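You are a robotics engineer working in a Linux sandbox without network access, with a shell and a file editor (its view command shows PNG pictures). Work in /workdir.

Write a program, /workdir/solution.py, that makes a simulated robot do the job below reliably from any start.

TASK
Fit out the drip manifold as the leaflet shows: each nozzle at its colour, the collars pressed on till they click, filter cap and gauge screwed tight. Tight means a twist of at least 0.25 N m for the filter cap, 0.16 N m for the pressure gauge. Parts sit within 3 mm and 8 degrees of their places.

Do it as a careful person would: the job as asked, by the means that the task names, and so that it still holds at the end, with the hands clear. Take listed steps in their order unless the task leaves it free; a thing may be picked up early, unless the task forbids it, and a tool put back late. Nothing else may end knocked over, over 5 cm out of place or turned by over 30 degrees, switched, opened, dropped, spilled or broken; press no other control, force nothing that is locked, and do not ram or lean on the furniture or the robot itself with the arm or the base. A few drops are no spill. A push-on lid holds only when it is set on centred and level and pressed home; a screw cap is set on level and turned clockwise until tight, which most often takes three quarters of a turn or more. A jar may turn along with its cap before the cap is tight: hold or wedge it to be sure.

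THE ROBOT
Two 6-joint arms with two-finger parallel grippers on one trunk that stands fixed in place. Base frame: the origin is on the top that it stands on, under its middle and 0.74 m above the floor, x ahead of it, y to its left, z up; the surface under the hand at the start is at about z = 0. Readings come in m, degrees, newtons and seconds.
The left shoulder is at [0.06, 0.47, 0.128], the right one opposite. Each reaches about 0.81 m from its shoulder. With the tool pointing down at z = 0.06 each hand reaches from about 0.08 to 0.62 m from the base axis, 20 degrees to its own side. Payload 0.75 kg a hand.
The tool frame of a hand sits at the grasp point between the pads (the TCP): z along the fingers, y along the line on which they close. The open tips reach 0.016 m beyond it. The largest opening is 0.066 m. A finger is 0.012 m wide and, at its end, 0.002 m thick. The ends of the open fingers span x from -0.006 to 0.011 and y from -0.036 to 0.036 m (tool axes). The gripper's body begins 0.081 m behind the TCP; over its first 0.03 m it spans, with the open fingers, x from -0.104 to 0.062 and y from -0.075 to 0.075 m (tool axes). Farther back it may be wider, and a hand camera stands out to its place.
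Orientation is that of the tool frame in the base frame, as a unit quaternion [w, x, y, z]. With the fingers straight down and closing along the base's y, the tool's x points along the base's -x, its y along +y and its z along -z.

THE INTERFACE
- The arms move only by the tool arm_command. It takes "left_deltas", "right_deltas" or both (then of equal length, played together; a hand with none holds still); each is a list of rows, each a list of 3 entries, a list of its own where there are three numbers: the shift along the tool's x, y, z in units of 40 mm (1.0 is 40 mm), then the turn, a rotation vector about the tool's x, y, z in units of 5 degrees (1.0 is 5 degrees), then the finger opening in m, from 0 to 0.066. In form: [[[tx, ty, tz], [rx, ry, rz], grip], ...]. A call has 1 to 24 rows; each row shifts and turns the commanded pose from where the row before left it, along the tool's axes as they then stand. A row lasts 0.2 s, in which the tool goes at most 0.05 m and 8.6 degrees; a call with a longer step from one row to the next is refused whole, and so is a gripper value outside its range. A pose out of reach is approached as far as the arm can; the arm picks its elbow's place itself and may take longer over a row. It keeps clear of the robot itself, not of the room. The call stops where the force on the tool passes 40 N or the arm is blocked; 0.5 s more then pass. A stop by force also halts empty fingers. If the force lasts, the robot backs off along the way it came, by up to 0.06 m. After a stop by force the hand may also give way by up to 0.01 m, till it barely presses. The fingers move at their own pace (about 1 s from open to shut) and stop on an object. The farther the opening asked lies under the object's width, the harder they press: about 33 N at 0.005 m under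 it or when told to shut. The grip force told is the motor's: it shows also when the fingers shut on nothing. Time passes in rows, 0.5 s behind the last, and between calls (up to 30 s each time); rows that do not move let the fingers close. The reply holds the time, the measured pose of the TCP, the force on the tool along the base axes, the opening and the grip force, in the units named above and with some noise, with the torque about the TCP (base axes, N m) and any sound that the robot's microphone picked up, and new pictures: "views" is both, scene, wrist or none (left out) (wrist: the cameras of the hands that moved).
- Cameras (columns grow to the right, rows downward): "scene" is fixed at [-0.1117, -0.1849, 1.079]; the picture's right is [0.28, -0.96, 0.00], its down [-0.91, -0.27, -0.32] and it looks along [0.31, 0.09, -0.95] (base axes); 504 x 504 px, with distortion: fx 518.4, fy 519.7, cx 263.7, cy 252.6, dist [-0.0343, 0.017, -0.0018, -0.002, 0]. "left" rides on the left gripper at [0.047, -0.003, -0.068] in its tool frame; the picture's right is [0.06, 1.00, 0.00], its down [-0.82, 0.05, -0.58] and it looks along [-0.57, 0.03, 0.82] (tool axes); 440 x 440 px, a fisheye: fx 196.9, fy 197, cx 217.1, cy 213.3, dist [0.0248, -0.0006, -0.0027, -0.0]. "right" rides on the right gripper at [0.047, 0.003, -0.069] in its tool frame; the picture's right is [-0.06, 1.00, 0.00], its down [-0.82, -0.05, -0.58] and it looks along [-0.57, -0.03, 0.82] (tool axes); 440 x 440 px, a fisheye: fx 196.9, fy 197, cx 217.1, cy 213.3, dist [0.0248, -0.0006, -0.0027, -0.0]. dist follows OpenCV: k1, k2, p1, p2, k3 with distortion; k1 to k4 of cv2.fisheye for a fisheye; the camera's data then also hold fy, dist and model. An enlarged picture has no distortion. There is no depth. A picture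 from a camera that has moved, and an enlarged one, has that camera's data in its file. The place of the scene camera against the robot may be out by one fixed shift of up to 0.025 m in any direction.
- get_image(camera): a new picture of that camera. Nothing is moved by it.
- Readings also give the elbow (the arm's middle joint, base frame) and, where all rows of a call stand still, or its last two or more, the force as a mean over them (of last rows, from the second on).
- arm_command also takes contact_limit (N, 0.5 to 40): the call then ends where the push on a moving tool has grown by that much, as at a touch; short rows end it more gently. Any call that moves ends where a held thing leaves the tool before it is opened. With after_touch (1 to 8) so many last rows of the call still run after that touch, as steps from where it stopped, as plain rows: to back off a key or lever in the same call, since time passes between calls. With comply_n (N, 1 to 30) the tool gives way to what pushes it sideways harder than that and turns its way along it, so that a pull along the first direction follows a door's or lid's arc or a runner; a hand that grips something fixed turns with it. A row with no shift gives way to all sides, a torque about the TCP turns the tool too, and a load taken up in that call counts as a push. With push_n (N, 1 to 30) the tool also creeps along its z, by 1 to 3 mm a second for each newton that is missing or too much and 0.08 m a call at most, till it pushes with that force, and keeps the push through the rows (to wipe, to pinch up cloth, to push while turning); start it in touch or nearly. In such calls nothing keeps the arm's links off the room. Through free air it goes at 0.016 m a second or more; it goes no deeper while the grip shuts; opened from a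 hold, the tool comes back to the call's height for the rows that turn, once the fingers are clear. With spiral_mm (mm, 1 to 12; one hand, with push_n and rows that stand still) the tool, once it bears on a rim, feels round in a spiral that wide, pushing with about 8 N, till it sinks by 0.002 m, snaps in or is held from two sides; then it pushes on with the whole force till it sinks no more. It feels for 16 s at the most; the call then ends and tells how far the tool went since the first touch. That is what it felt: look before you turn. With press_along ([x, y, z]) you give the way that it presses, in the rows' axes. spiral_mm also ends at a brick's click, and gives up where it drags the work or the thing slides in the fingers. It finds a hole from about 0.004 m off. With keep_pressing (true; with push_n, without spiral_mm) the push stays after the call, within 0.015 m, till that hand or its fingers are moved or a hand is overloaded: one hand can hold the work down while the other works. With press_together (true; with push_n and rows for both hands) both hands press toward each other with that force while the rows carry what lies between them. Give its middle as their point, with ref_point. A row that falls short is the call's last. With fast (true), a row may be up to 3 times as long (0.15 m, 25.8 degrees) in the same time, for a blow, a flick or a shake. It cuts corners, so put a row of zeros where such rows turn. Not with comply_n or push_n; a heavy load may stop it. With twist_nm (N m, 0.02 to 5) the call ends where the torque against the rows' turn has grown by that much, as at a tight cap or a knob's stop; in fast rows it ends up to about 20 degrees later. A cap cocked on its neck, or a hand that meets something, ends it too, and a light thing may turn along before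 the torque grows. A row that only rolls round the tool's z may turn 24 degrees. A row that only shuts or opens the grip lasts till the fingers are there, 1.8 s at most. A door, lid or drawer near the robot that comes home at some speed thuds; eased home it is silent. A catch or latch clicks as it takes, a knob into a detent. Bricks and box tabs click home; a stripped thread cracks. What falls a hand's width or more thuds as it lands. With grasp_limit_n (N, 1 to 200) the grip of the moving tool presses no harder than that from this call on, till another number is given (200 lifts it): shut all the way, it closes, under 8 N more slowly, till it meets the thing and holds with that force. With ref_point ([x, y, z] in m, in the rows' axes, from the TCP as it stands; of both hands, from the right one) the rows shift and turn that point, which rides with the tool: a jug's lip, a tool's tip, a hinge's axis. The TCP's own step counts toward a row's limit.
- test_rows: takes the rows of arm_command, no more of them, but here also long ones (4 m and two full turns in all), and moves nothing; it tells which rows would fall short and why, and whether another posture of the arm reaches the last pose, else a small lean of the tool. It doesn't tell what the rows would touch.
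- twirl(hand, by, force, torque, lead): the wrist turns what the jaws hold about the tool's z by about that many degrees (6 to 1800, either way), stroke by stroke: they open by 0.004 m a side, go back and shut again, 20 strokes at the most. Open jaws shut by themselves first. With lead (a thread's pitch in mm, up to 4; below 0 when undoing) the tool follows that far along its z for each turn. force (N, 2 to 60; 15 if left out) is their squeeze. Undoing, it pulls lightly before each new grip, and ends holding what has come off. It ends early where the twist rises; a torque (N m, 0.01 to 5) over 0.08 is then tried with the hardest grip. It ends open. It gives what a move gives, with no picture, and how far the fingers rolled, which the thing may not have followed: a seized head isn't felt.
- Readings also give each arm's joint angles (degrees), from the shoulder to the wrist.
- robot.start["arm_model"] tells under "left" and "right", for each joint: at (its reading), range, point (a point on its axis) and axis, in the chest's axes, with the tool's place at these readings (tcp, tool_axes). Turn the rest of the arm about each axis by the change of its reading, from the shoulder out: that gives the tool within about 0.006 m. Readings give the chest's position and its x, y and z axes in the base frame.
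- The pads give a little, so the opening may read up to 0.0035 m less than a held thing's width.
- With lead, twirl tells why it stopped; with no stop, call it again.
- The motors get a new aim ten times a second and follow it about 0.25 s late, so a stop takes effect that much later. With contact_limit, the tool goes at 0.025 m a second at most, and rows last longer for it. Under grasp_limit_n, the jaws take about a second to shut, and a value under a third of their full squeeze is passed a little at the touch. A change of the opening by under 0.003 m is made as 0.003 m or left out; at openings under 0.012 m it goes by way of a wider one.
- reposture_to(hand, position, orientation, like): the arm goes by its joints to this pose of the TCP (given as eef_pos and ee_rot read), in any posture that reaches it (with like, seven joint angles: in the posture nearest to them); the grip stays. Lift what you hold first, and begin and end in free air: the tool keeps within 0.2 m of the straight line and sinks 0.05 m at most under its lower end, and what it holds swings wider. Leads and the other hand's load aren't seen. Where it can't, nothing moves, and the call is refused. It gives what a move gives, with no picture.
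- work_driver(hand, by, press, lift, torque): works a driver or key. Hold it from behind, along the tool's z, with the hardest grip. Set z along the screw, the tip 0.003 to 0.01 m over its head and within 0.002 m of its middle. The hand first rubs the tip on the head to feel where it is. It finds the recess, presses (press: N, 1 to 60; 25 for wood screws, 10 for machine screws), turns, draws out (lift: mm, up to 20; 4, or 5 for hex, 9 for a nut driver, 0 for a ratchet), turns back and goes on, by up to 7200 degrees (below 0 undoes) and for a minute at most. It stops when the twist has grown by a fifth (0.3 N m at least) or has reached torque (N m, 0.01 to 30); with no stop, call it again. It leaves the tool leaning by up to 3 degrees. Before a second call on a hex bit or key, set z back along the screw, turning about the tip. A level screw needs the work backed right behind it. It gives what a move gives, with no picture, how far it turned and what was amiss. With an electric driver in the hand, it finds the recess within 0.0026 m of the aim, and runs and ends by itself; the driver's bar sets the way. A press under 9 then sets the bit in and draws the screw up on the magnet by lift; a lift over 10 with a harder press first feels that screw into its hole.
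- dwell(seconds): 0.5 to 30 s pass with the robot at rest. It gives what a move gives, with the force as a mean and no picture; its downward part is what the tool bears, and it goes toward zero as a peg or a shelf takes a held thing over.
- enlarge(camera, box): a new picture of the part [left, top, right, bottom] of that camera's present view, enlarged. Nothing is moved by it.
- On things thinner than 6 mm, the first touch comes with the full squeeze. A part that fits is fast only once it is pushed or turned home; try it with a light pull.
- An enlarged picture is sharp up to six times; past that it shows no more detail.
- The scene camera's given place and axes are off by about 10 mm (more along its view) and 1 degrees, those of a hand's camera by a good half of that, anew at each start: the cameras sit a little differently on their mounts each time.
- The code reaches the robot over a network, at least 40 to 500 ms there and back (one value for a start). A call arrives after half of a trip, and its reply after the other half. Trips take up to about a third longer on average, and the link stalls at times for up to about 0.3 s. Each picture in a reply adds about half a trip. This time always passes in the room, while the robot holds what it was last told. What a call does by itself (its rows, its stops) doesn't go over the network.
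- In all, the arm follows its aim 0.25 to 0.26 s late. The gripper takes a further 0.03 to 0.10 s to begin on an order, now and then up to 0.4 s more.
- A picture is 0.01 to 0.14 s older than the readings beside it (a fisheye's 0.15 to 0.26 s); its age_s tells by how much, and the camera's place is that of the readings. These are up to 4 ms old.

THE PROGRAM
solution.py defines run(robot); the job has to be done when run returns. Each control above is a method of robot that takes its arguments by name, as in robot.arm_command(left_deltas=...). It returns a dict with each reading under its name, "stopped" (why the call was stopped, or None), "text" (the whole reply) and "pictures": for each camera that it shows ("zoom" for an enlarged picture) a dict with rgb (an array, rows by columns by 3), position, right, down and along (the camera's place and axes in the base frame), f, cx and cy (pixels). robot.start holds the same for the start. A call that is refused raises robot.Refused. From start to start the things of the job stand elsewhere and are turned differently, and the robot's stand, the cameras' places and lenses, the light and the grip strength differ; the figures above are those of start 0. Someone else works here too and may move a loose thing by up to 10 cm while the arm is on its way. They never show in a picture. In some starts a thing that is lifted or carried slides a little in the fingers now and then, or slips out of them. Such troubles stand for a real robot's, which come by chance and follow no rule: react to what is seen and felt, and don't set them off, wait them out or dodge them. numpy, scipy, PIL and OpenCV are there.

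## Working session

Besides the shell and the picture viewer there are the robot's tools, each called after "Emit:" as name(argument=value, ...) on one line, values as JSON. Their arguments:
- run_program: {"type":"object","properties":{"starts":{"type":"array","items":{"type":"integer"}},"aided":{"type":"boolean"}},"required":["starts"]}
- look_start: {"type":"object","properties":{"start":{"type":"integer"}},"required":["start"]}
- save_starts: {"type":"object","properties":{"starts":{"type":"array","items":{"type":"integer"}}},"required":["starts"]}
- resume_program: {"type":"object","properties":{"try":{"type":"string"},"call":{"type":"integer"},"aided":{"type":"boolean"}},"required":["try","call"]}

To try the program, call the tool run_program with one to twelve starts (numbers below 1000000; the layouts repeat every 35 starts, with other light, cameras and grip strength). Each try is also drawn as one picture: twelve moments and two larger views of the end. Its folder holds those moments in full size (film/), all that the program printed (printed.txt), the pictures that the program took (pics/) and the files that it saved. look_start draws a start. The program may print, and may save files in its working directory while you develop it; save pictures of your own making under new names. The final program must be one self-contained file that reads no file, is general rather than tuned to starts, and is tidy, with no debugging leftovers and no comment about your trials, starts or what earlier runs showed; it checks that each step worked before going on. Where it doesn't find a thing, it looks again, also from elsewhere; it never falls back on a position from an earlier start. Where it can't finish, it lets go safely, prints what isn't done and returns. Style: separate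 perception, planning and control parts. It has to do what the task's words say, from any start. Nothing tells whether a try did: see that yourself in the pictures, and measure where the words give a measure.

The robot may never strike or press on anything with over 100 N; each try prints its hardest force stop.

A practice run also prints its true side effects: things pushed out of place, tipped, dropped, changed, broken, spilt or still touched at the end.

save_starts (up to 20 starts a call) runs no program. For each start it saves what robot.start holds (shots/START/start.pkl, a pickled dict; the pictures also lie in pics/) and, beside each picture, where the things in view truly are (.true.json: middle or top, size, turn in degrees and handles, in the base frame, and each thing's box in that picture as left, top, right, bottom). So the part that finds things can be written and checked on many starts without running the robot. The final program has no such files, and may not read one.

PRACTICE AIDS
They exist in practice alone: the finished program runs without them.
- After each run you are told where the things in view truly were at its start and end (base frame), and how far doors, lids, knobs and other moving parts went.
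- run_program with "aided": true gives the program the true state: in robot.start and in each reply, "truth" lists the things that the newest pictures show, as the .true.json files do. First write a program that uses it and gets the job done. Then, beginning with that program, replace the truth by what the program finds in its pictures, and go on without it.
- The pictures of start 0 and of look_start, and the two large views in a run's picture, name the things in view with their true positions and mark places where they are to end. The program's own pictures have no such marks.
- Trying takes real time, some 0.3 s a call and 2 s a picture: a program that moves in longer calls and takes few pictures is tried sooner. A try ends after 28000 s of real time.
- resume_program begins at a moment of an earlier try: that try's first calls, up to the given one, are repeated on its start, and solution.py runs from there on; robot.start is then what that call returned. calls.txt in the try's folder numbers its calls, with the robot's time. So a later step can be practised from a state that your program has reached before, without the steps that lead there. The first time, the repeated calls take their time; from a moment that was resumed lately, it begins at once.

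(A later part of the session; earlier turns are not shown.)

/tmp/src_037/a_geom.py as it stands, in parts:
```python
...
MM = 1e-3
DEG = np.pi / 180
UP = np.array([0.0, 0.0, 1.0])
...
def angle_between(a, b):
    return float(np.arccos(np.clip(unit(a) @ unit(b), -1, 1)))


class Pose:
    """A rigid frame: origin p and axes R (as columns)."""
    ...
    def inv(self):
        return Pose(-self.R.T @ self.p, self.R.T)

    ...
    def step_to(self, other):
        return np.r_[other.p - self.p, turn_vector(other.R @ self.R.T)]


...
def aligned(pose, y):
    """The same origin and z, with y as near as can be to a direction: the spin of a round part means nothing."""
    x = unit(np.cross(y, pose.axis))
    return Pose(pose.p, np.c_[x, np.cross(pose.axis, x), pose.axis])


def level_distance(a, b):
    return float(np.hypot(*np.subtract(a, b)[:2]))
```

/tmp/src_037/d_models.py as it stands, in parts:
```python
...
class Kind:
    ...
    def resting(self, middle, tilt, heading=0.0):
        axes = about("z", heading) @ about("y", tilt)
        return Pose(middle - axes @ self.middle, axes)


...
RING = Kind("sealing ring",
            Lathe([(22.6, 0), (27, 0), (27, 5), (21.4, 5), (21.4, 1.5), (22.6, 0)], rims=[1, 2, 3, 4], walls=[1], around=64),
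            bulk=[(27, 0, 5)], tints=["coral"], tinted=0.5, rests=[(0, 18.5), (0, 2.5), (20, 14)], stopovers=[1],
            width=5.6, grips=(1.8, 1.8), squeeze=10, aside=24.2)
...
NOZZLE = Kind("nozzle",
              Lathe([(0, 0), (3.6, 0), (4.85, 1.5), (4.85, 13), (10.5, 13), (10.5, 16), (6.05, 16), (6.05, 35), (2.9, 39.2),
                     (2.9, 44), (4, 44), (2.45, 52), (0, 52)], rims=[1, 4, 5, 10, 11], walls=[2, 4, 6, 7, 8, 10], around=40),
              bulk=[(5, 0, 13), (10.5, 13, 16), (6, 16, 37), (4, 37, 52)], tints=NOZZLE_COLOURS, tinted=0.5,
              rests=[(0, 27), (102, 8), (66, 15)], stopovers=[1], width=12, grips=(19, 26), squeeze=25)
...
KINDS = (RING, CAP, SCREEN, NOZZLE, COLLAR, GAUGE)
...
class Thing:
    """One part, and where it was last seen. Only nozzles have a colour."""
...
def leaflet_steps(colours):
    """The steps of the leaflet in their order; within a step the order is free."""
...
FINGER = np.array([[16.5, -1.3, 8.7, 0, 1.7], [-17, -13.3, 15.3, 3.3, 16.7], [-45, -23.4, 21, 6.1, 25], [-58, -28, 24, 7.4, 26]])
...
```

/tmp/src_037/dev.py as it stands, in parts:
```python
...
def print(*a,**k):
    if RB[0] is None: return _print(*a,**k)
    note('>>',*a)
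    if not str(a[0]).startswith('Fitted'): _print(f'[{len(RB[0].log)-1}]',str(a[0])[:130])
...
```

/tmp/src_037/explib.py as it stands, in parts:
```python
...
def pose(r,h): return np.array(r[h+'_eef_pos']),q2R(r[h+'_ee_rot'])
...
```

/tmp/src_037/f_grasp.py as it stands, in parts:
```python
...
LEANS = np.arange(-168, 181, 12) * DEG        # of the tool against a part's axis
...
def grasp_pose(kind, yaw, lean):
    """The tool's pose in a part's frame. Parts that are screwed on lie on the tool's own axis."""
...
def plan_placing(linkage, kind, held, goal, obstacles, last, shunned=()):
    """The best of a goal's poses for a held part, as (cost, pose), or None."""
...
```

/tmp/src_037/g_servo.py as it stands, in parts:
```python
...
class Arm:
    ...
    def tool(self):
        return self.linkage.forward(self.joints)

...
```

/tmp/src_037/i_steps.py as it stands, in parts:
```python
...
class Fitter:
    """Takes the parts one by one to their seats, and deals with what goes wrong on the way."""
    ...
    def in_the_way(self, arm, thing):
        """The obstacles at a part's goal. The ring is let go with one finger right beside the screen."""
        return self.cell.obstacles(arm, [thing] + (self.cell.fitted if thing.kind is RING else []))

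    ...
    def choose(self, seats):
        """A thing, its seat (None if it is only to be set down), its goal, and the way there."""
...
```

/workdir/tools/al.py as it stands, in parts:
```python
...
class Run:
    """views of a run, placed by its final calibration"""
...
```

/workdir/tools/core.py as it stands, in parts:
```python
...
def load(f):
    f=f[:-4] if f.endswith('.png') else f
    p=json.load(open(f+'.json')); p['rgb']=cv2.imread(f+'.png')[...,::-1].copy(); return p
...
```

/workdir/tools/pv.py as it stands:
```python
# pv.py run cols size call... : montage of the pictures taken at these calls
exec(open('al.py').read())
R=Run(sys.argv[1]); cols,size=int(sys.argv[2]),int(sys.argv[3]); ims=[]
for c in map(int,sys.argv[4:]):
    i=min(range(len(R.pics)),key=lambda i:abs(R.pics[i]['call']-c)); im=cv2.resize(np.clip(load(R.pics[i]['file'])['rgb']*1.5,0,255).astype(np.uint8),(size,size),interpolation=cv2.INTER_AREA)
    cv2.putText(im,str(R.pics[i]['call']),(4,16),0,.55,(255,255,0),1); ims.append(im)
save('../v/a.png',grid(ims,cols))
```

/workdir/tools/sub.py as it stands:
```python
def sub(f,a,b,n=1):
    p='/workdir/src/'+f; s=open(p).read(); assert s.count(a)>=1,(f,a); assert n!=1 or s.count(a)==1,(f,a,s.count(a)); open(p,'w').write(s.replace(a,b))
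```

```bash
cd /workdir && cat src/f_grasp.py src/e_parts.py
```

```text
# ----------------------------------------------------------------------------
# Planning: looks, grasps and ways of setting down
# ----------------------------------------------------------------------------

YAWS = np.arange(-180, 180, 10) * DEG
LEANS = np.arange(-168, 181, 12) * DEG        # of the tool against a part's axis


def posture_cost(q, last):
    """Stretched arms and joints near their ends are less exact, folded ones may meet themselves, and long ways take time."""
    room = np.minimum(q - JOINT_LOW, JOINT_HIGH - q)
    elbow = 2 * max(0, 1 - q[2] / (60 * DEG)) + max(0, q[2] - 146 * DEG) / (3 * DEG)
    return np.maximum(0, 1 - room / (15 * DEG)).sum() + elbow + 0.3 * abs(q[3]) + 0.1 * np.abs(q - last).sum()


def slant_cost(angle):
    return (angle / (35 * DEG)) ** 2


def shun_cost(tool, shunned):
    """What has failed once is tried from another side the next time."""
    return sum(3.0 for other in shunned
               if level_distance(tool.p, other.p) < 0.03 and np.linalg.norm(tool.step_to(other)[3:]) < 35 * DEG)


def rate_poses(body, tools, obstacles, last, least):
    """The cost of working at a row of tool poses, or None where one is out of reach or too close to something."""
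    joints, gap = [body.linkage.inverse(tool) for tool in tools], 1.0
    if not all(within_limits(q, 4 * DEG) for q in joints) or np.ptp(joints, axis=0).max() > 0.8:
        return None
    for q in joints:
        gap = min(gap, body.clearance(q, obstacles))
        if gap < least:
            return None
    return posture_cost(joints[0], last) + 3 * max(0, 1 - gap / 0.012) ** 2


def cheapest(options):
    """The one of least cost among (cost, ...) tuples and Nones, or None."""
    return min(filter(None, options), key=lambda option: option[0], default=None)


def plan_look(linkage, mount, sight, point, distance, obstacles, last, shunned):
    """The tool pose, as (cost, pose), for a steep view with a point at some distance on a line of sight of its camera."""
    body, found = Body(linkage, OPEN), []
    for lean in np.array([-15, 0, 15, 30]) * DEG:
        for yaw in YAWS[::2]:
            axes = tool_axes(yaw, lean)
            way = axes @ mount.R @ sight
            tool = Pose(point - distance * way - axes @ mount.p, axes)
            cost = rate_poses(body, [tool], obstacles, last, 0.025)
            if cost is not None:
                same_side = sum(2.0 for other in shunned if other.R[:, 0] @ axes[:, 0] > 0.5)
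                found.append((cost + 3 * angle_between(way, -UP) + same_side, tool))
    return cheapest(found)


def load_balls(kind, held):
    """A part, at a pose in the tool's frame, as balls."""
    rim = np.array([(np.cos(a), np.sin(a), 0) for a in np.arange(10) * np.pi / 5])
    points = np.vstack([rim * radius + UP * z for radius, low, high in kind.bulk for z in (low, high)]) * MM
    return np.c_[held(points), np.zeros(len(points))]


def level_frame(pose):
    """A part's frame with a level y; one that stands nearly on end is taken to do so."""
    if abs(pose.axis[2]) > np.cos(5 * DEG):
        return pose_along(pose.p, np.sign(pose.axis[2]) * UP)
    return aligned(pose, np.cross(UP, pose.axis))


def grasp_pose(kind, yaw, lean):
    """The tool's pose in a part's frame. Parts that are screwed on lie on the tool's own axis."""
    beyond_axis = max(3.5 * MM, 0.15 * kind.width)
    pad = PAD * [0 if kind in SCREWED and lean == 0 else 1, 0, 1] + [0, kind.aside, -beyond_axis * abs(np.sin(lean))]
    from_end, from_side = kind.grips
    axes = tool_axes(yaw, lean)
    height = from_side + (from_end - from_side) * (1 - abs(np.sin(lean)))
    return Pose(UP * height - axes @ pad, axes)


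class Grasp:
    """The tool's pose in a part's level frame, the fingers' opening, and how far back they are clear of the part."""

    def __init__(self, pose, opening, back):
        self.pose, self.opening, self.back = pose, opening, back


def plan_grasp(linkage, thing, lean, obstacles, last, shunned):
    """The best grasp with a given lean, as (cost, Grasp), or None."""
    kind, frame, found = thing.kind, level_frame(thing.pose), []
    frame = frame.shifted(max(0, -frame(kind.skin)[:, 2].min()) * UP)           # no part lies below the table's top
    for spare in (0.014, 0.008):
        opening = min(kind.width + spare, OPEN)
        body = Body(linkage, opening)
        for yaw in YAWS:
            pose = grasp_pose(kind, yaw, lean)
            tool = frame @ pose
            if abs(tool.R[2, 1]) > 0.2 or tool.axis[2] > -0.3:
                continue
            back = TIP - pose.inv(kind.skin)[:, 2].min() + 0.008
            row = [tool, tool @ Pose(-back / 2 * UP), tool @ Pose(-(back + 0.015) * UP), tool.shifted(0.03 * UP)]
            cost = rate_poses(body, row, obstacles, last, 1.2 * MM)
            if cost is not None:
                cost += slant_cost(angle_between(tool.axis, -UP)) + 6 * abs(tool.R[2, 1]) + shun_cost(tool, shunned)
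                found.append((cost + 80 * (0.014 - spare), Grasp(pose, opening, back)))
    return cheapest(found)


class Goal:
    """Where a part may be put: any of some poses, come at from a rise above. For a screw the wrist needs room to turn."""

    def __init__(self, poses, rise, winding=False):
        self.poses, self.rise, self.winding = poses, rise, winding
        self.tilt = angle_between(poses[0].axis, UP)


def seat_goal(seat, bench):
    place = seat.pose(bench, seat.landing)
    return Goal([place @ Pose(R=about("z", yaw)) for yaw in YAWS], seat.gates[0] - seat.landing + 0.026, seat.twist is not None)


def table_goal(kind, spot, rest, headings=YAWS, drop=0.0):
    tilt, height = rest
    poses = [kind.resting(spot + UP * (height + drop), tilt, heading) for heading in headings]
    return Goal(poses + [pose @ Pose(R=about("z", np.pi)) for pose in poses if tilt], 0.025)


def plan_placing(linkage, kind, held, goal, obstacles, last, shunned=()):
    """The best of a goal's poses for a held part, as (cost, pose), or None."""
    body, found = Body(linkage, min(kind.width + 0.008, OPEN)), []
    for pose in goal.poses:
        tool = pose @ held.inv
        if abs(tool.R[2, 1]) > 0.25:
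            continue
        row = [tool, tool.shifted(goal.rise / 2 * UP), tool.shifted((goal.rise + 0.01) * UP)]
        cost = rate_poses(body, row, obstacles, last, 0.8 * MM)
        if cost is not None and not (goal.winding and linkage.sign * linkage.inverse(tool)[5] > 0):
            found.append((cost + slant_cost(angle_between(tool.axis, -UP)) + shun_cost(tool, shunned), pose))
    return cheapest(found)


def plan_move(linkage, thing, goal, here, there, last, shunned):
    """The best grasp that lets a thing be taken among the obstacles here and put at a goal among those there."""
    def least(lean):
        return slant_cost(thing.tilt - abs(lean)) + slant_cost(goal.tilt - abs(lean))

    best = None
    for lean in [0.0] if goal.winding else sorted(LEANS, key=least):
        if max(abs(thing.tilt - abs(lean)), abs(goal.tilt - abs(lean))) > 86 * DEG or best and least(lean) + 1.5 > best[0]:
            continue
        grasp = plan_grasp(linkage, thing, lean, here, last, shunned)
        placing = grasp and plan_placing(linkage, thing.kind, grasp_pose(thing.kind, 0, lean).inv, goal, there, last)
        if placing:
            best = cheapest([best, (grasp[0] + placing[0], grasp[1])])
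    return best


# ----------------------------------------------------------------------------
# Perception: the loose parts, the leaflet and the nozzle block
# ----------------------------------------------------------------------------

def from_above(view, reach=300):
    """The same picture as a camera looking straight down would take it, with a pixel for each mm on the table."""
    focal, grid = view.pose.p[2] / MM, np.arange(-reach, reach + 1.0)
    axes = np.array([[0.0, -1, 0], [-1, 0, 0], [0, 0, -1]])
    pixels = view.pixels(np.dstack([*np.meshgrid(grid, grid), np.full((len(grid),) * 2, focal)]) @ axes @ view.pose.R)
    rgb = cv2.remap(view.rgb, pixels.astype(np.float32), None, cv2.INTER_CUBIC)
    above = View(dict(rgb=rgb, position=view.pose.p, right=axes[0], down=axes[1], along=axes[2], f=focal, cx=reach, cy=reach))
    above.hidden = ~view.shows(pixels)
    return above


def tint(view, name):
    """How much each pixel looks like a colour; grey and white are told from the table by their lack of warmth."""
    if name in COLOURS:
        return has_colour(view.hsv, name).astype(np.float32)
    hue, saturation, value = np.moveaxis(view.hsv, -1, 0)
    warmth = np.log((view.smooth[..., 0] + 6) / (view.smooth[..., 2] + 6))
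    wood = (np.abs(hue - 33) < 15) & (np.abs(saturation - 0.28) < 0.18) & ~view.hidden
    usual = np.median(warmth[wood]) if wood.sum() > 500 else 0.28
    grey = np.clip((usual - 0.08 - warmth) / 0.12, 0, 1) * (saturation < 0.45)
    return (grey * (value ** 2 if name == "white" else 1)).astype(np.float32)


def spots(above, kind, colour):
    """Where a colour stands out in a patch of about a kind's size: (strength, pixel) for each such place."""
    mask, seen = tint(above, colour), (~above.hidden).astype(np.float32)
    size = {NOZZLE: 6, RING: 20}.get(kind, 0.6 * kind.radius / MM)
    inner, outer = (cv2.GaussianBlur(mask * seen, (0, 0), s) / (cv2.GaussianBlur(seen, (0, 0), s) + 0.05) for s in (size, 2.2 * size))
    response = (inner - outer) * seen
    least = 0.04 if kind is RING else 0.12
    rows, columns = np.nonzero((response >= cv2.dilate(response, disc(size + 4))) & (response > least))
    return [(response[row, column] / least, np.array([column, row], float)) for row, column in zip(rows, columns)]


def tinted_share(view, pixels, colours):
    pixels = pixels[view.shows(pixels)].round().astype(int)
    tinted = np.max([tint(view, name) for name in colours], axis=0)
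    return float(tinted[pixels[:, 1], pixels[:, 0]].mean()) if len(pixels) > 5 else 0.0


def skin_pixels(view, thing, blockers):
    """Where a view would show points of a part's skin."""
    kind, pose = thing.kind, thing.pose
    points = kind.skin[~kind.shape.hides(pose.inv(view.pose.p), kind.skin)]
    for other, place in blockers:
        points = points[~other.hides(place.inv(view.pose.p), place.inv(pose(points)))]
    pixels = view.project(pose(points))
    return pixels[view.shows(pixels)]


def colour_share(view, thing, blockers):
    """The share of a part's visible skin that shows its colours."""
    return tinted_share(view, skin_pixels(view, thing, blockers), thing.kind.tints_of(thing.colour))


def is_gone(view, thing, blockers):
    """Whether a picture shows a part's place well, and hardly any of its colour there."""
    return len(skin_pixels(view, thing, blockers)) >= 20 and colour_share(view, thing, blockers) < 0.15


def best_fit(view, kind, guesses, reach, blockers=(), tries=3):
    """The best fit of a part from some guesses, each a pose and its information, which may be a reach off in the picture."""
    starts = []
    for guess, information in guesses:
        scale = view.scale_at(guess(kind.middle))
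        swung, score = shifted_to_edges(view, kind.shape, guess, min(reach * scale, 120), blockers, max(1.5, round(scale / 2500)))
        shift, ray = swung(kind.middle) - guess(kind.middle), unit(swung(kind.middle) - view.pose.p)
        pull = information[:3, :3] @ ray
        starts.append((score, guess.shifted(shift - ray * (pull @ shift) / (pull @ ray)), guess, information))
    fits = [fit_shape([view], kind.shape, start, information, (11, 8, 5, 3, 2.5, 2), blockers, guess, inner)
            for _, start, guess, information in sorted(starts, key=lambda start: -start[0])[:tries] for inner in (2.5, 99)]
    return max(fits, key=lambda fit: fit.support * min(1, fit.count / 30))


def first_good_fit(view, kind, likely, others, reach, blockers, sure=0.7):
    """Fits the likely guesses, and the others only where the support of those is less than sure."""
    fit = best_fit(view, kind, likely, reach, blockers, 2)
    if fit.support < sure and others:
        other = best_fit(view, kind, others, reach, blockers, 5)
        if other.support > fit.support + 0.04:
            return other
    return fit


def resting_guess(pose):
    level = abs(pose.axis[2]) > 0.997
    if level:
        pose = pose_along(pose.p, np.sign(pose.axis[2]) * UP)
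    return pose, spread([0.02, 0.02, 0.0025 if level else 0.004], 0.7 * DEG if level else 10 * DEG)


def recognise(view, kind, colour, eye, point, floors, blockers, last=None):
    """The part that a close picture shows where the ray from eye saw its colour at a point, or None.

    floors: the heights of what it may rest on. last: its pose at the last look, if it has been seen before.
    """
    guesses = [resting_guess(kind.resting(eye + (point - eye) * (floor + height - eye[2]) / (point[2] - eye[2]), tilt, heading * DEG))
               for floor in floors for tilt, height in kind.rests for heading in range(0, 360, 15 if np.sin(tilt) > 0.1 else 360)]
    likely = [guess for guess in guesses if guess[0].axis[2] > 0.997] if last is None else [resting_guess(last)]
    fit = first_good_fit(view, kind, likely, guesses, 0.018, blockers)
    thing = Thing(kind, fit.pose, colour)
    note("recognise", kind.name, fit.support, fit.count, colour_share(view, thing, blockers), thing.middle / MM, thing.tilt / DEG)  #DEV
    if fit.support < 0.52 or fit.count < 30 or colour_share(view, thing, blockers) < kind.tinted:
        return None
    if kind is SCREEN and thing.tilt > 120 * DEG:
        thing.pose = kind.resting(thing.middle, 0)
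    return thing


def find_held(view, kind, taken):
    """The pose of a held part in the tool's frame, given how it was taken; None where it is not seen."""
    axes = np.kron(np.eye(2), view.tool.R)
    information = axes @ spread([4 * MM, 1.5 * MM, 4 * MM], np.array([3, 8, 3]) * DEG) @ axes.T
    pad = Pose(PAD)
    slid = [(view.tool @ pad @ Pose(R=about("y", angle * DEG)) @ pad.inv @ taken @ at(z=slide), information)
            for angle in range(-48, 49, 12) for slide in range(4, -25, -4) if slide > -0.5 * kind.height / MM - 5]
    fit = first_good_fit(view, kind, [(view.tool @ taken, information)], slid, 0.004, ())
    note("held", fit.support, fit.count, taken.step_to(aligned(view.tool.inv @ fit.pose, [0, 1, 0])) / np.repeat([MM, DEG], 3))  #DEV
    return aligned(view.tool.inv @ fit.pose, [0, 1, 0]) if fit.support > 0.42 and fit.count > 25 else None


def find_bench(view, bench, blockers):
    """The manifold's frame, shifted to agree with a close picture of it as far as that shows enough of it."""
    fit = fit_shape([view], MANIFOLD, bench, spread([2 * MM, 2 * MM, 1 * MM], 0.01 * DEG), (14, 10, 7, 5, 3, 2), blockers)
    note("bench", fit.support, fit.count, (fit.pose.p - bench.p) / MM)  #DEV
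    return bench.shifted((fit.pose.p - bench.p) * min(1, fit.support * fit.count / 100) * (fit.support > 0.35))


def find_on_seat(view, seat, bench, blockers):
    """The pose of a part that was left on its seat, at home or stuck above it; None where it is not seen there."""
    kind, information = seat.kind, spread([1.5 * MM, 1.5 * MM, 2.5 * MM], 4 * DEG)
    others = [seat.pose(bench, seat.home + rise * MM) for rise in (3, 6, 9, 13, 17, 22)]
    for (rise, tilt, shift), heading in product(COCKED.get(kind, ()), np.arange(0, 360, 20) * DEG):
        middle = seat.pose(bench, seat.home).p + about("z", heading) @ at(shift, 0, rise).p
        others.append(kind.resting(middle, tilt * DEG, heading))
    fit = first_good_fit(view, kind, [(seat.pose(bench, seat.home), information)], [(pose, information) for pose in others],
                         0.0015, blockers, 1.0 if kind is RING else 0.7)
    note("on seat", fit.support, fit.count, seat.pose(bench, seat.home).step_to(fit.pose) / np.repeat([MM, DEG], 3))  #DEV
    return fit.pose if fit.support > 0.42 and fit.count > 25 else None


def find_block(above):
    """The best fit of the nozzle block to a view from above."""
    found = []
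    for yaw in np.arange(0, 180, 4) * DEG:
        guess = Pose(above.pose.p * [1, 1, 0], about("z", yaw))
        outline = Outline(above.unmasked(), BLOCK, above.pose.inv @ guess)
        shift, score = best_shift(above, outline, 230, 2.0, 1000)
        middle = above.at_height(above.project(guess(UP * BLOCK_TOP * MM)) + shift, BLOCK_TOP * MM)
        found.append((score, Pose(middle * [1, 1, 0], guess.R)))
    flat = spread([0.01, 0.01, 0.001], [0.2 * DEG, 0.2 * DEG, 5 * DEG])
    fit = max((fit_shape([above], BLOCK, pose, flat, (4, 3, 2)) for _, pose in sorted(found, key=lambda item: -item[0])[:4]),
              key=lambda fit: fit.support)
    pixels = above.project(fit.pose(np.array([(x, y, BLOCK_TOP) for x in range(-55, 56, 10) for y in range(-40, 41, 10)]) * MM))
    fit.support *= min(1, fit.count / 180) * tinted_share(above, pixels, ["grey"])
    note("block", fit.support, fit.count, fit.pose.p / MM)  #DEV
    return fit


def find_leaflet(views, bench):
    """The leaflet's frame, by a search over the places behind the manifold and a fit; None where it is not seen."""
    shape, best = leaflet_shape(200), (0.0, bench)
    points, tangents, _ = shape.edges(None)
    shifts = np.array([(x, y, 0) for x in np.arange(120, 290, 5) for y in np.arange(-80, 260, 6)]) * MM
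    for yaw in np.arange(-12, 13, 2) * DEG:
        axes = bench.R @ about("z", yaw)
        places, score = bench(shifts)[:, None] + points[::3] @ axes.T, 0
        for view in views:
            pixels = view.project(places)
            along = unit(view.project(places[len(places) // 2] + 1e-3 * tangents[::3] @ axes.T) - pixels[len(places) // 2])
            field = cv2.remap(view.grain(2.5), pixels.astype(np.float32), None, cv2.INTER_NEAREST)
            score = score + (field * np.c_[along[:, 1] ** 2 - along[:, 0] ** 2, -2 * along.prod(1)]).sum((1, 2))
        best = max(best, (score.max(), Pose(bench(shifts[score.argmax()]), axes)), key=lambda item: item[0])
    fit = fit_shape(views, shape, best[1], spread([0.01, 0.01, 0.002], [0.3 * DEG, 2 * DEG, 3 * DEG]), (5, 4, 3, 2))
    note("leaflet", fit.support, fit.count, bench.inv(fit.pose.p) / MM)  #DEV
    return Pose(fit.pose.p * [1, 1, 0], fit.pose.R) if fit.support > 0.35 else None
```

```bash
cd /workdir/tools && python pv.py 038_start18 2 420 391 403 414 425 && python - <<'E'
exec(open('al.py').read())
R=Run('038_start18')
for c in (391,403):
    for t in R.log[c][2].get('truth') or []:
        if 'green' in t['name']: print(c,t)
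E
grep -n "recognise nozzle\|== None\|^.*gap 1" ../runs/038_start18/trace.txt | head -30; grep -h -A3 "== None" ../runs/0[23]*/trace.txt | grep "== None" | cut -c1-120 | head -60
```

```text
391 {'name': 'green nozzle', 'centre': [0.217, -0.362, 0.008], 'size': [0.021, 0.021, 0.052], 'yaw': 39.0, 'tilt': 102, 'foot_top_z': [-0.01, 0.026]}
391 {'name': 'green nozzle', 'centre': [0.31, 0.025, 0.087], 'size': [0.021, 0.021, 0.052], 'yaw': -50.0, 'tilt': 0, 'foot_top_z': [0.061, 0.113]}
403 {'name': 'green nozzle', 'centre': [0.217, -0.363, 0.008], 'size': [0.021, 0.021, 0.052], 'yaw': 39.0, 'tilt': 102, 'foot_top_z': [-0.01, 0.026]}
403 {'name': 'green nozzle', 'centre': [0.31, 0.025, 0.087], 'size': [0.021, 0.021, 0.052], 'yaw': -50.0, 'tilt': 0, 'foot_top_z': [0.061, 0.113]}
5:[63] recognise nozzle 0.77 174 0.82 [ 214.54 -365.18    7.73] 101.27
6:[64] recognise nozzle 0.84 154 0.96 [ 309.44 -269.41   27.03] 0.03
7:[65] recognise nozzle 0.90 152 1.00 [ 242.05 -298.93   27.45] 0.23
10:[69] recognise nozzle 0.83 154 0.96 [ 341.63 -361.51   28.9 ] 0.44
11:[70] recognise nozzle 0.70 203 0.80 [ 421.21 -258.81    7.26] 103.04
12:[71] recognise nozzle 0.89 154 1.00 [ 398.47 -371.62   27.5 ] 0.64
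81:[267] recognise nozzle 0.66 153 0.96 [ 309.92 -270.79   26.33] 0.59
83:[273] gap 10.90 20.9
90:[288] recognise nozzle 0.93 152 1.00 [ 242.39 -300.69   26.16] 0.42
92:[294] gap 10.60 22.7
99:[311] recognise nozzle 0.75 152 0.97 [ 342.27 -359.47   27.82] 0.42
101:[317] gap 10.90 21.6
108:[340] recognise nozzle 0.75 151 1.00 [ 398.46 -370.84   25.27] 0.49
110:[346] gap 10.90 21.5
117:[365] recognise nozzle 0.84 169 0.82 [ 422.32 -257.47    6.24] 103.70
119:[370] gap 10.90 21.8
125:[388] == None right [ 214.54 -365.18    7.73] 101.27 lean 120.00
126:[391] recognise nozzle 0.82 201 0.63 [ 213.93 -365.71    7.32] 102.39
128:[397] gap 18.90 25.0
130:[400] == None right [ 213.93 -365.71    7.32] 102.39 lean 120.00
131:[403] recognise nozzle 0.86 182 0.85 [ 213.85 -366.48    7.43] 101.63
133:[409] gap 18.20 24.8
135:[412] == None right [ 213.85 -366.48    7.43] 101.63 lean 120.00
136:[414] recognise nozzle 0.86 182 0.85 [ 213.6  -366.98    7.37] 101.64
138:[419] gap 18.20 25.5
140:[422] == None right [ 213.6  -366.98    7.37] 101.64 lean 120.00
141:[425] recognise nozzle 0.84 202 0.65 [ 214.21 -366.96    7.71] 102.27
143:[431] gap 18.90 25.4
145:[434] == None right [ 214.21 -366.96    7.71] 102.27 lean 120.00
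146:[436] recognise nozzle 0.83 200 0.63 [ 213.84 -367.65    7.87] 102.44
[187] == None left [427.1  205.38  14.43] 62.13 lean 36.00
[27] == None left [429.23 163.47   5.88] 103.23 lean 108.00
[245] == None left [563.82 250.73  14.51] 0.12 lean 12.00
[596] == None left [386.52  24.4   15.63] 90.06 lean 84.00
[209] == None left [387.66 249.17  16.12] 62.38 lean 60.00
[228] == None left [382.57 397.16  17.38] 61.60 lean 36.00
[1] == None left [369.88 263.59  15.99] 179.78 lean 144.00
[21] == None left [168.41 171.26  19.97] 90.55 lean 48.00
[81] == None right [ 444.72 -312.53    8.92] 179.93 lean 144.00
[388] == None right [ 214.54 -365.18    7.73] 101.27 lean 120.00
[400] == None right [ 213.93 -365.71    7.32] 102.39 lean 120.00
[412] == None right [ 213.85 -366.48    7.43] 101.63 lean 120.00
[422] == None right [ 213.6  -366.98    7.37] 101.64 lean 120.00
[434] == None right [ 214.21 -366.96    7.71] 102.27 lean 120.00
[445] == None right [ 213.84 -367.65    7.87] 102.44 lean 120.00
[456] == None right [ 212.93 -368.07    7.57] 101.60 lean 120.00
[467] == None right [ 212.91 -368.28    7.39] 101.57 lean 120.00
[479] == None right [ 213.43 -368.69    7.72] 102.38 lean 120.00
[489] == None right [ 213.24 -368.97    7.5 ] 102.25 lean 120.00
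[500] == None right [ 211.06 -372.98    7.48] 101.54 lean 120.00
[511] == None right [ 211.11 -372.87    7.41] 101.55 lean 120.00
```

View /workdir/v/a.png

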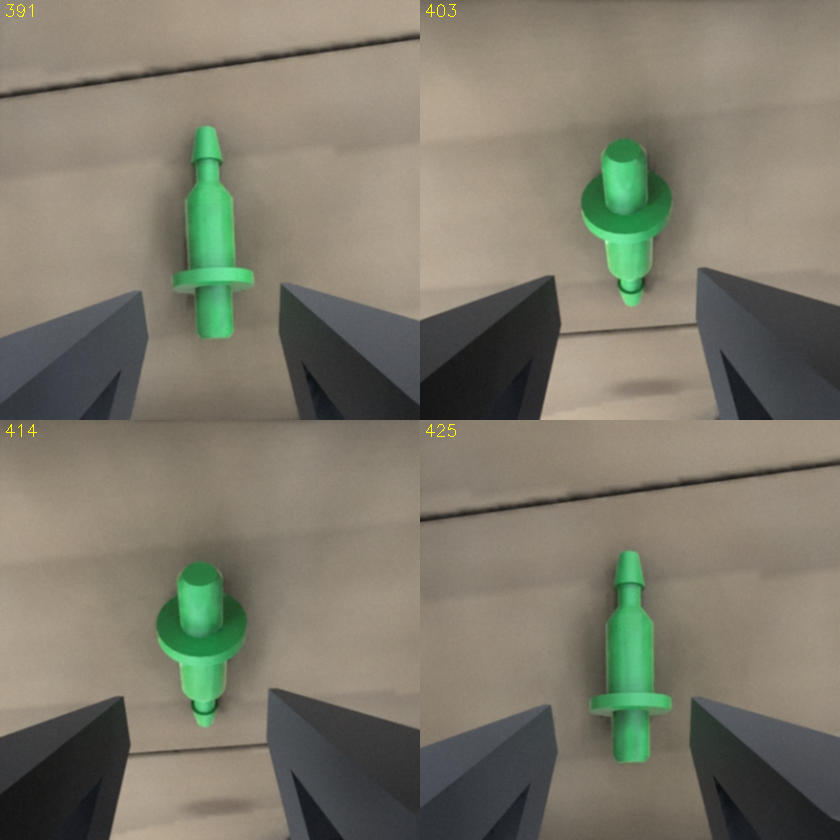

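```bash
cd /workdir/tools && grep -n "^PAD\|^TIP\|^OPEN" ../src/*.py; cat sub.py; python - <<'E'
exec(open('al.py').read())
def bite(kind,lean,margin):
    x,y,z=(grasp_pose(kind,0,lean).inv(kind.skin)/MM).T
    x0,x1,y0=(np.interp(-z,-FINGER[:,0],c) for c in FINGER[:,1:4].T)
    b=(z<FINGER[0,0])&(x>x0-margin)&(x<x1+margin)
    return (np.abs(y)-y0)[b].max()*2-kind.width/MM if b.any() else -99
print((LEANS/DEG).round())
for k in KINDS:
    for m in (0,1.5):
        print(k.name[:8].ljust(8),m,np.array([bite(k,l,m) for l in LEANS]).round().astype(int))
E
cat r2.py; cat r4.py
```

```text
../src/c_kin.py:6:OPEN = 0.066
../src/c_kin.py:7:TIP = 0.0164                    # the fingertips, beyond the TCP
../src/c_kin.py:8:PAD = np.array([0.0032, 0.0, TIP])      # midway between the fingertips
def sub(f,a,b,n=1):
    p='/workdir/src/'+f; s=open(p).read(); assert s.count(a)>=1,(f,a); assert n!=1 or s.count(a)==1,(f,a,s.count(a)); open(p,'w').write(s.replace(a,b))
[-168. -156. -144. -132. -120. -108.  -96.  -84.  -72.  -60.  -48.  -36.  -24.  -12.    0.   12.   24.   36.   48.   60.   72.   84.   96.  108.  120.  132.  144.  156.  168.  180.]
sealing  0 [97 97 97 97 96 96 96 96 96 96 96 96 97 97 96 97 96 96 96 96 96 96 96 96 96 96 96 97 96 97]
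sealing  1.5 [97 97 97 97 96 96 96 96 96 96 96 96 97 97 96 97 96 96 96 96 96 96 96 96 96 96 96 97 96 97]
filter c 0 [ 0  0  0  0 -1 -1 -1 -1 -1 -1  0  0  0  0 -1  0  0  0  0 -1 -1 -1 -1 -1 -1  0  0  0  0  0]
filter c 1.5 [ 0  0  0  0 -1 -1 -1 -1 -1 -1  0  0  0  0 -1  0  0  0  0 -1 -1 -1 -1 -1 -1  0  0  0  0  0]
filter s 0 [-1 -1 -1  0  0  0  0  0 -1 -1 -1 -1 -1 -1 -1 -1 -1 -1 -1 -1 -1  0  0  0  0  0 -1 -1 -1 -1]
filter s 1.5 [-1 -1 -1  0  0  0  0  0 -1 -1 -1 -1 -1 -1 -1 -1 -1 -1 -1 -1 -1  0  0  0  0  0 -1 -1 -1 -1]
nozzle   0 [ 7  7  7  6  6  0 -1 -1  0  0  0  0  0  0 -1  0  0  0  0  0  0 -1 -1  0  5  6  6  7  7  8]
nozzle   1.5 [ 7  7  7  6  6  5 -1 -1  0  0  0  0  0  0 -1  0  0  0  0  0  0 -1 -1  4  6  6  7  7  7  8]
lock col 0 [ 0  0  0  0  0  0 -1 -1 -1  0  0  0  0  0 -1  0  0  0  0  0  0 -1 -1  0  0  0  0  0  0  0]
lock col 1.5 [ 0  0  0  0  0  0 -1 -1  0  0  0  0  0  0 -1  0  0  0  0  0  0 -1 -1  0  0  0  0  0  0  0]
pressure 0 [-1 -1 -1 -1 -1 -1 -1 -1 -1 -1 -1 -1 -1 -1 -1 -1 -1 -1 -1 -1 -1 -1 -1 -1 -1 -1 -1 -1 -1 -1]
pressure 1.5 [-1 -1 -1 -1 -1 -1 -1 -1 -1 -1 -1 -1 -1 -1 -1 -1 -1 -1 -1 -1 -1 -1 -1 -1 -1 -1 -1 -1 -1 -1]
exec(open('al.py').read())
R=Run('021_start7'); c=R.cell; KN={k.name:k for k in KINDS}
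for a in c.arms: a.offsets=a.offsets*0; a.linkage.shoulder=a.nominal.shoulder
for s in map(int,sys.argv[1:]):
    T={}
    for f in glob.glob(f'../shots/{s}/pics/*.true.json'):
        j=json.load(open(f))
        for t in (j if isinstance(j,list) else j.get('things',j)): T[(t['name'],tuple(t['centre']))]=t
    c.bench=Pose([.26,-.142,0] if s in(11,16) else [.312,-.091,0]); c.leaflet=c.bench@at(187,125 if s==14 else 70); c.block=c.bench@Pose([.004,-.264,0],about('z',np.pi/2)) if s in(7,14,19) else None
    c.loose=[]; c.fitted=[]; c.active=None
    for (n,X),t in T.items():
        k=KN.get(n,NOZZLE if n.endswith('nozzle') else None)
        if k:
            X=np.array(X); h=t['yaw']*DEG
            if 60<t['tilt']<70 and k is NOZZLE: h=np.pi/2
            c.loose.append(Thing(k,k.resting(X,t['tilt']*DEG*(t['tilt']>5),h),n.split()[0] if k is NOZZLE else None))
    F=Fitter(c,[]); out=[]
    for seats in leaflet_steps('green red red yellow green yellow'.split()):
        for _ in range(len(seats)+3):
            if not seats: break
            t0=time.time()
            try: th,seat,goal,(cost,g,arm)=F.choose(seats)
            except Exception as e: out.append(f'FAIL({e})'); break
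            c.active=arm; lean=turn_vector(tool_axes(0).T@aligned(g.pose.inv,[0,1,0]).inv.R)[1]
            out.append(f"{th.kind.name.split()[-1][:3]}{arm.side[0].upper()}{-lean/DEG:.0f}"+(f"T{th.tilt/DEG:.0f}" if th.tilt>.1 else '')+(f"c{cost:.0f}" if cost>5 else '')+('RELAY' if seat is None else '')+(f't{time.time()-t0:.0f}' if time.time()-t0>3 else ''))
            if seat: c.loose.remove(th); th.pose=seat.pose(c.bench,seat.home); c.fitted.append(th); seats.remove(seat)
            else: th.pose=goal.poses[0]
    print(s,' '.join(out),flush=True)
# r4.py seed n : planner coverage for moved / dropped parts
exec(open('al.py').read())
R=Run('021_start7'); c=R.cell; KN={k.name:k for k in KINDS}; rng=np.random.default_rng(int(sys.argv[1]))
for a in c.arms: a.offsets=a.offsets*0; a.linkage.shoulder=a.nominal.shoulder
def layout(s):
    T={}
    for f in glob.glob(f'../shots/{s}/pics/*.true.json'):
        j=json.load(open(f))
        for t in (j if isinstance(j,list) else j.get('things',j)): T[(t['name'],tuple(t['centre']))]=t
    c.bench=Pose([.26,-.142,0] if s in(11,16) else [.312,-.091,0]); c.leaflet=c.bench@at(187,125 if s==14 else 70); c.block=c.bench@Pose([.004,-.264,0],about('z',np.pi/2)) if s in(7,14,19) else None
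    c.loose=[]; c.fitted=[]; c.active=None
    for (n,X),t in T.items():
        k=KN.get(n,NOZZLE if n.endswith('nozzle') else None)
        if k: c.loose.append(Thing(k,k.resting(np.array(X),t['tilt']*DEG*(t['tilt']>5),np.pi/2),n.split()[0] if k is NOZZLE else None))
cases=[(k,r) for k in KINDS for r in k.rests if not(k is RING and r[1]>.01) and not (k is GAUGE and r==k.rests[1]) and not (k is NOZZLE and r==k.rests[2])]
if len(sys.argv)>3: cases=[x for x in cases if x[0].name.split()[-1] in sys.argv[3:]]
for kind,rest in [x for x in cases if x[1][0]>.1 or os.environ.get("ALL")]:
  out=[]
  for trial in range(int(sys.argv[2])):
    s=int(rng.choice([0,2,3,4,5,6,7,8,9,10,12,13,14,17,18,19])); layout(s); steps=leaflet_steps('green red red yellow green yellow'.split()); F=Fitter(c,steps)
    mine=[t for t in c.loose if t.kind is kind]
    if not mine: continue
    th=mine[rng.integers(len(mine))]; c.loose.remove(th)
    for step in steps:
        if step[0].kind is kind: break
        for seat in step:
            o=next((t for t in c.loose if (t.kind,t.colour)==(seat.kind,seat.colour)),None)
            if o: c.loose.remove(o)
            c.fitted.append(Thing(seat.kind,seat.pose(c.bench,seat.home),seat.colour))
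    seats=[x for x in step if x.colour==th.colour][:1]
    O=Obstacles(c.furniture()+c.holders()+thing_solids(c.loose))
    for _ in range(200):
        a=rng.uniform(0,7); p=th.middle*[1,1,0]+rng.uniform(.03,.11)*np.array([np.cos(a),np.sin(a),0])+rest[1]*UP; pose=kind.resting(p,rest[0],rng.uniform(0,7))
        if O.clearance(np.c_[pose(kind.skin),np.zeros(len(kind.skin))])>.004: break
    th.pose=pose; F.at_hand=lambda seats:[th]; c.loose.append(th); chain=''; t0=time.time()
    for _ in range(4):
        try: _,seat,goal,(cost,g,arm)=F.choose(seats)
        except Setback as e: chain+=f'FAIL(s{s} {(th.middle[:2]/MM).round()} h{np.arctan2(th.pose.axis[1],th.pose.axis[0])/DEG:.0f})'; break
        c.active=arm; chain+=arm.side[0]
        if seat: break
        th.pose=plan_placing(arm.linkage,kind,aligned(g.pose.inv,[0,1,0]),goal,F.in_the_way(arm,th),arm.joints)[1]; chain+=f'{th.tilt/DEG:.0f}'
    else: chain+='LOOP'
    out.append(chain+(f't{time.time()-t0:.0f}' if time.time()-t0>20 else ''))
  print(kind.name,round(rest[0]/DEG),' '.join(out),flush=True)
```

```bash
cd /workdir/tools && python - <<'E'
from sub import sub
sub('f_grasp.py','''class Grasp:
''','''def shuts_cleanly(kind, lean):
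    """Whether the fingers, at a lean, meet a part where they are meant to, and not first at a wider flange."""
    x, y, z = (grasp_pose(kind, 0, lean).inv(kind.skin) / MM).T
    x0, x1, y0 = (np.interp(-z, -FINGER[:, 0], column) for column in FINGER[:, 1:4].T)
    between = (z < FINGER[0, 0]) & (x > x0 - 1.5) & (x < x1 + 1.5)
    return kind is RING or (np.abs(y) - y0)[between].max() < kind.width / MM / 2 + 1


class Grasp:
''')
sub('f_grasp.py','''    for lean in [0.0] if goal.winding else sorted(LEANS, key=least):
''','''    for lean in [0.0] if goal.winding else sorted((lean for lean in LEANS if shuts_cleanly(thing.kind, lean)), key=least):
''')
sub('f_grasp.py','''    return sum(3.0 for other in shunned
               if level_distance(tool.p, other.p) < 0.03 and np.linalg.norm(tool.step_to(other)[3:]) < 35 * DEG)''',
'''    turns = [np.linalg.norm(tool.step_to(other)[3:]) for other in shunned if level_distance(tool.p, other.p) < 0.03]
    return sum(4 * max(0, 1 - turn / (45 * DEG)) for turn in turns)''')
E
cd .. && ./mk.sh && cd tools && grep -n "JOINT_LOW\|JOINT_HIGH" ../src/c_kin.py | head -3; cat > r5.py <<'E'
# r5.py : coverage for lying nozzles near the right shoulder
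exec(open('al.py').read())
R=Run('038_start18'); c=R.cell
X=pickle.load(open('../runs/038_start18/extra.pkl','rb'))['states'][388]; Q=lambda p:p and Pose(*p)
for px,py in eval(sys.argv[1]):
  out=[]
  for h in eval(sys.argv[2]):
    c.loose,c.fitted=([Thing(KINDS[k],Q(p),col) for k,p,col in X[n]] for n in('loose','fitted')); c.active=c.arms[1]
    steps=leaflet_steps('green red red yellow green yellow'.split()); F=Fitter(c,steps); seats=[steps[4][4]]
    th=next(t for t in c.loose if t.kind is NOZZLE); kind=NOZZLE
    if h is not None: th.pose=NOZZLE.resting(np.array([px,py,.008]),102*DEG,h*DEG)
    chain=f'{h}:'; t0=time.time()
    for _ in range(4):
        try: _,seat,goal,(cost,g,arm)=F.choose(seats)
        except Setback as e: chain+='FAIL'; break
        chain+=f'{angle_between(g.pose.axis,-UP)/DEG:.0f}c{cost:.0f}'
        if seat: break
        th.pose=plan_placing(arm.linkage,kind,aligned(g.pose.inv,[0,1,0]),goal,F.in_the_way(arm,th),arm.joints)[1]; chain+='>'
    out.append(chain+(f't{time.time()-t0:.0f}' if time.time()-t0>20 else ''))
  print(px,py,round(np.hypot(px-.06,py+.47),3),'toward',round(np.degrees(np.arctan2(-.47-py,.06-px))),' '.join(out),flush=True)
E
python r5.py "[(.214,-.365)]" "[None]"; timeout 500 python r5.py "[(.2,-.37),(.13,-.36),(.084,-.336),(.2,-.45)]" "range(-180,180,45)"
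python - <<'E'
import glob,json,numpy as np
for s in range(20):
    T={}
    for f in glob.glob(f'../shots/{s}/pics/*.true.json'):
        j=json.load(open(f))
        for t in (j if isinstance(j,list) else j.get('things',j)): T[(t['name'],tuple(t['centre']))]=t
    print(s,[(round(np.hypot(X[0]-.06,X[1]+.47),2),t['tilt']) for (n,X),t in T.items() if n.endswith('nozzle') and (t['tilt']>5 or np.hypot(X[0]-.06,X[1]+.47)<.2)])
E
```

```text
12:JOINT_LOW = np.array([-170, -100, 6, -150, 14, -170]) * DEG
13:JOINT_HIGH = np.array([170, 66, 170, 150, 120, 170]) * DEG
0.214 -0.365 0.186 toward -146 None:FAILt36
0.2 -0.37 0.172 toward -144 -180:FAILt33 -135:FAILt31 -90:FAILt32 -45:60c8 0:60c8 45:72c8 90:60c8 135:FAILt34
0.13 -0.36 0.13 toward -122 -180:FAILt32 -135:FAILt34 -90:FAILt35 -45:FAILt31 0:60c8 45:60c8 90:60c8 135:FAILt31
0.084 -0.336 0.136 toward -100 -180:FAILt34 -135:FAILt32 -90:FAILt30 -45:FAILt31 0:FAILt33 45:60c8 90:60c8 135:60c8
0 [(np.float64(0.19), 0)]
1 [(np.float64(0.22), 102), (np.float64(0.26), 102)]
2 []
3 [(np.float64(0.19), 0), (np.float64(0.17), 0), (np.float64(0.38), 102)]
4 [(np.float64(0.17), 0), (np.float64(0.15), 0)]
5 [(np.float64(0.14), 0), (np.float64(0.15), 0)]
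6 [(np.float64(0.14), 0)]
7 [(np.float64(0.2), 0), (np.float64(0.29), 68)]
8 [(np.float64(0.4), 102), (np.float64(0.16), 0), (np.float64(0.17), 0)]
9 [(np.float64(0.16), 0)]
10 [(np.float64(0.18), 0), (np.float64(0.29), 102), (np.float64(0.15), 0), (np.float64(0.29), 102)]
11 [(np.float64(0.19), 0)]
12 [(np.float64(0.18), 0)]
13 [(np.float64(0.31), 64), (np.float64(0.15), 0)]
14 [(np.float64(0.19), 0), (np.float64(0.32), 67), (np.float64(0.18), 0)]
15 [(np.float64(0.18), 0), (np.float64(0.22), 102), (np.float64(0.18), 0)]
16 [(np.float64(0.19), 0), (np.float64(0.18), 0)]
17 [(np.float64(0.15), 0)]
18 [(np.float64(0.19), 102), (np.float64(0.42), 102)]
19 [(np.float64(0.35), 67), (np.float64(0.13), 0)]
```

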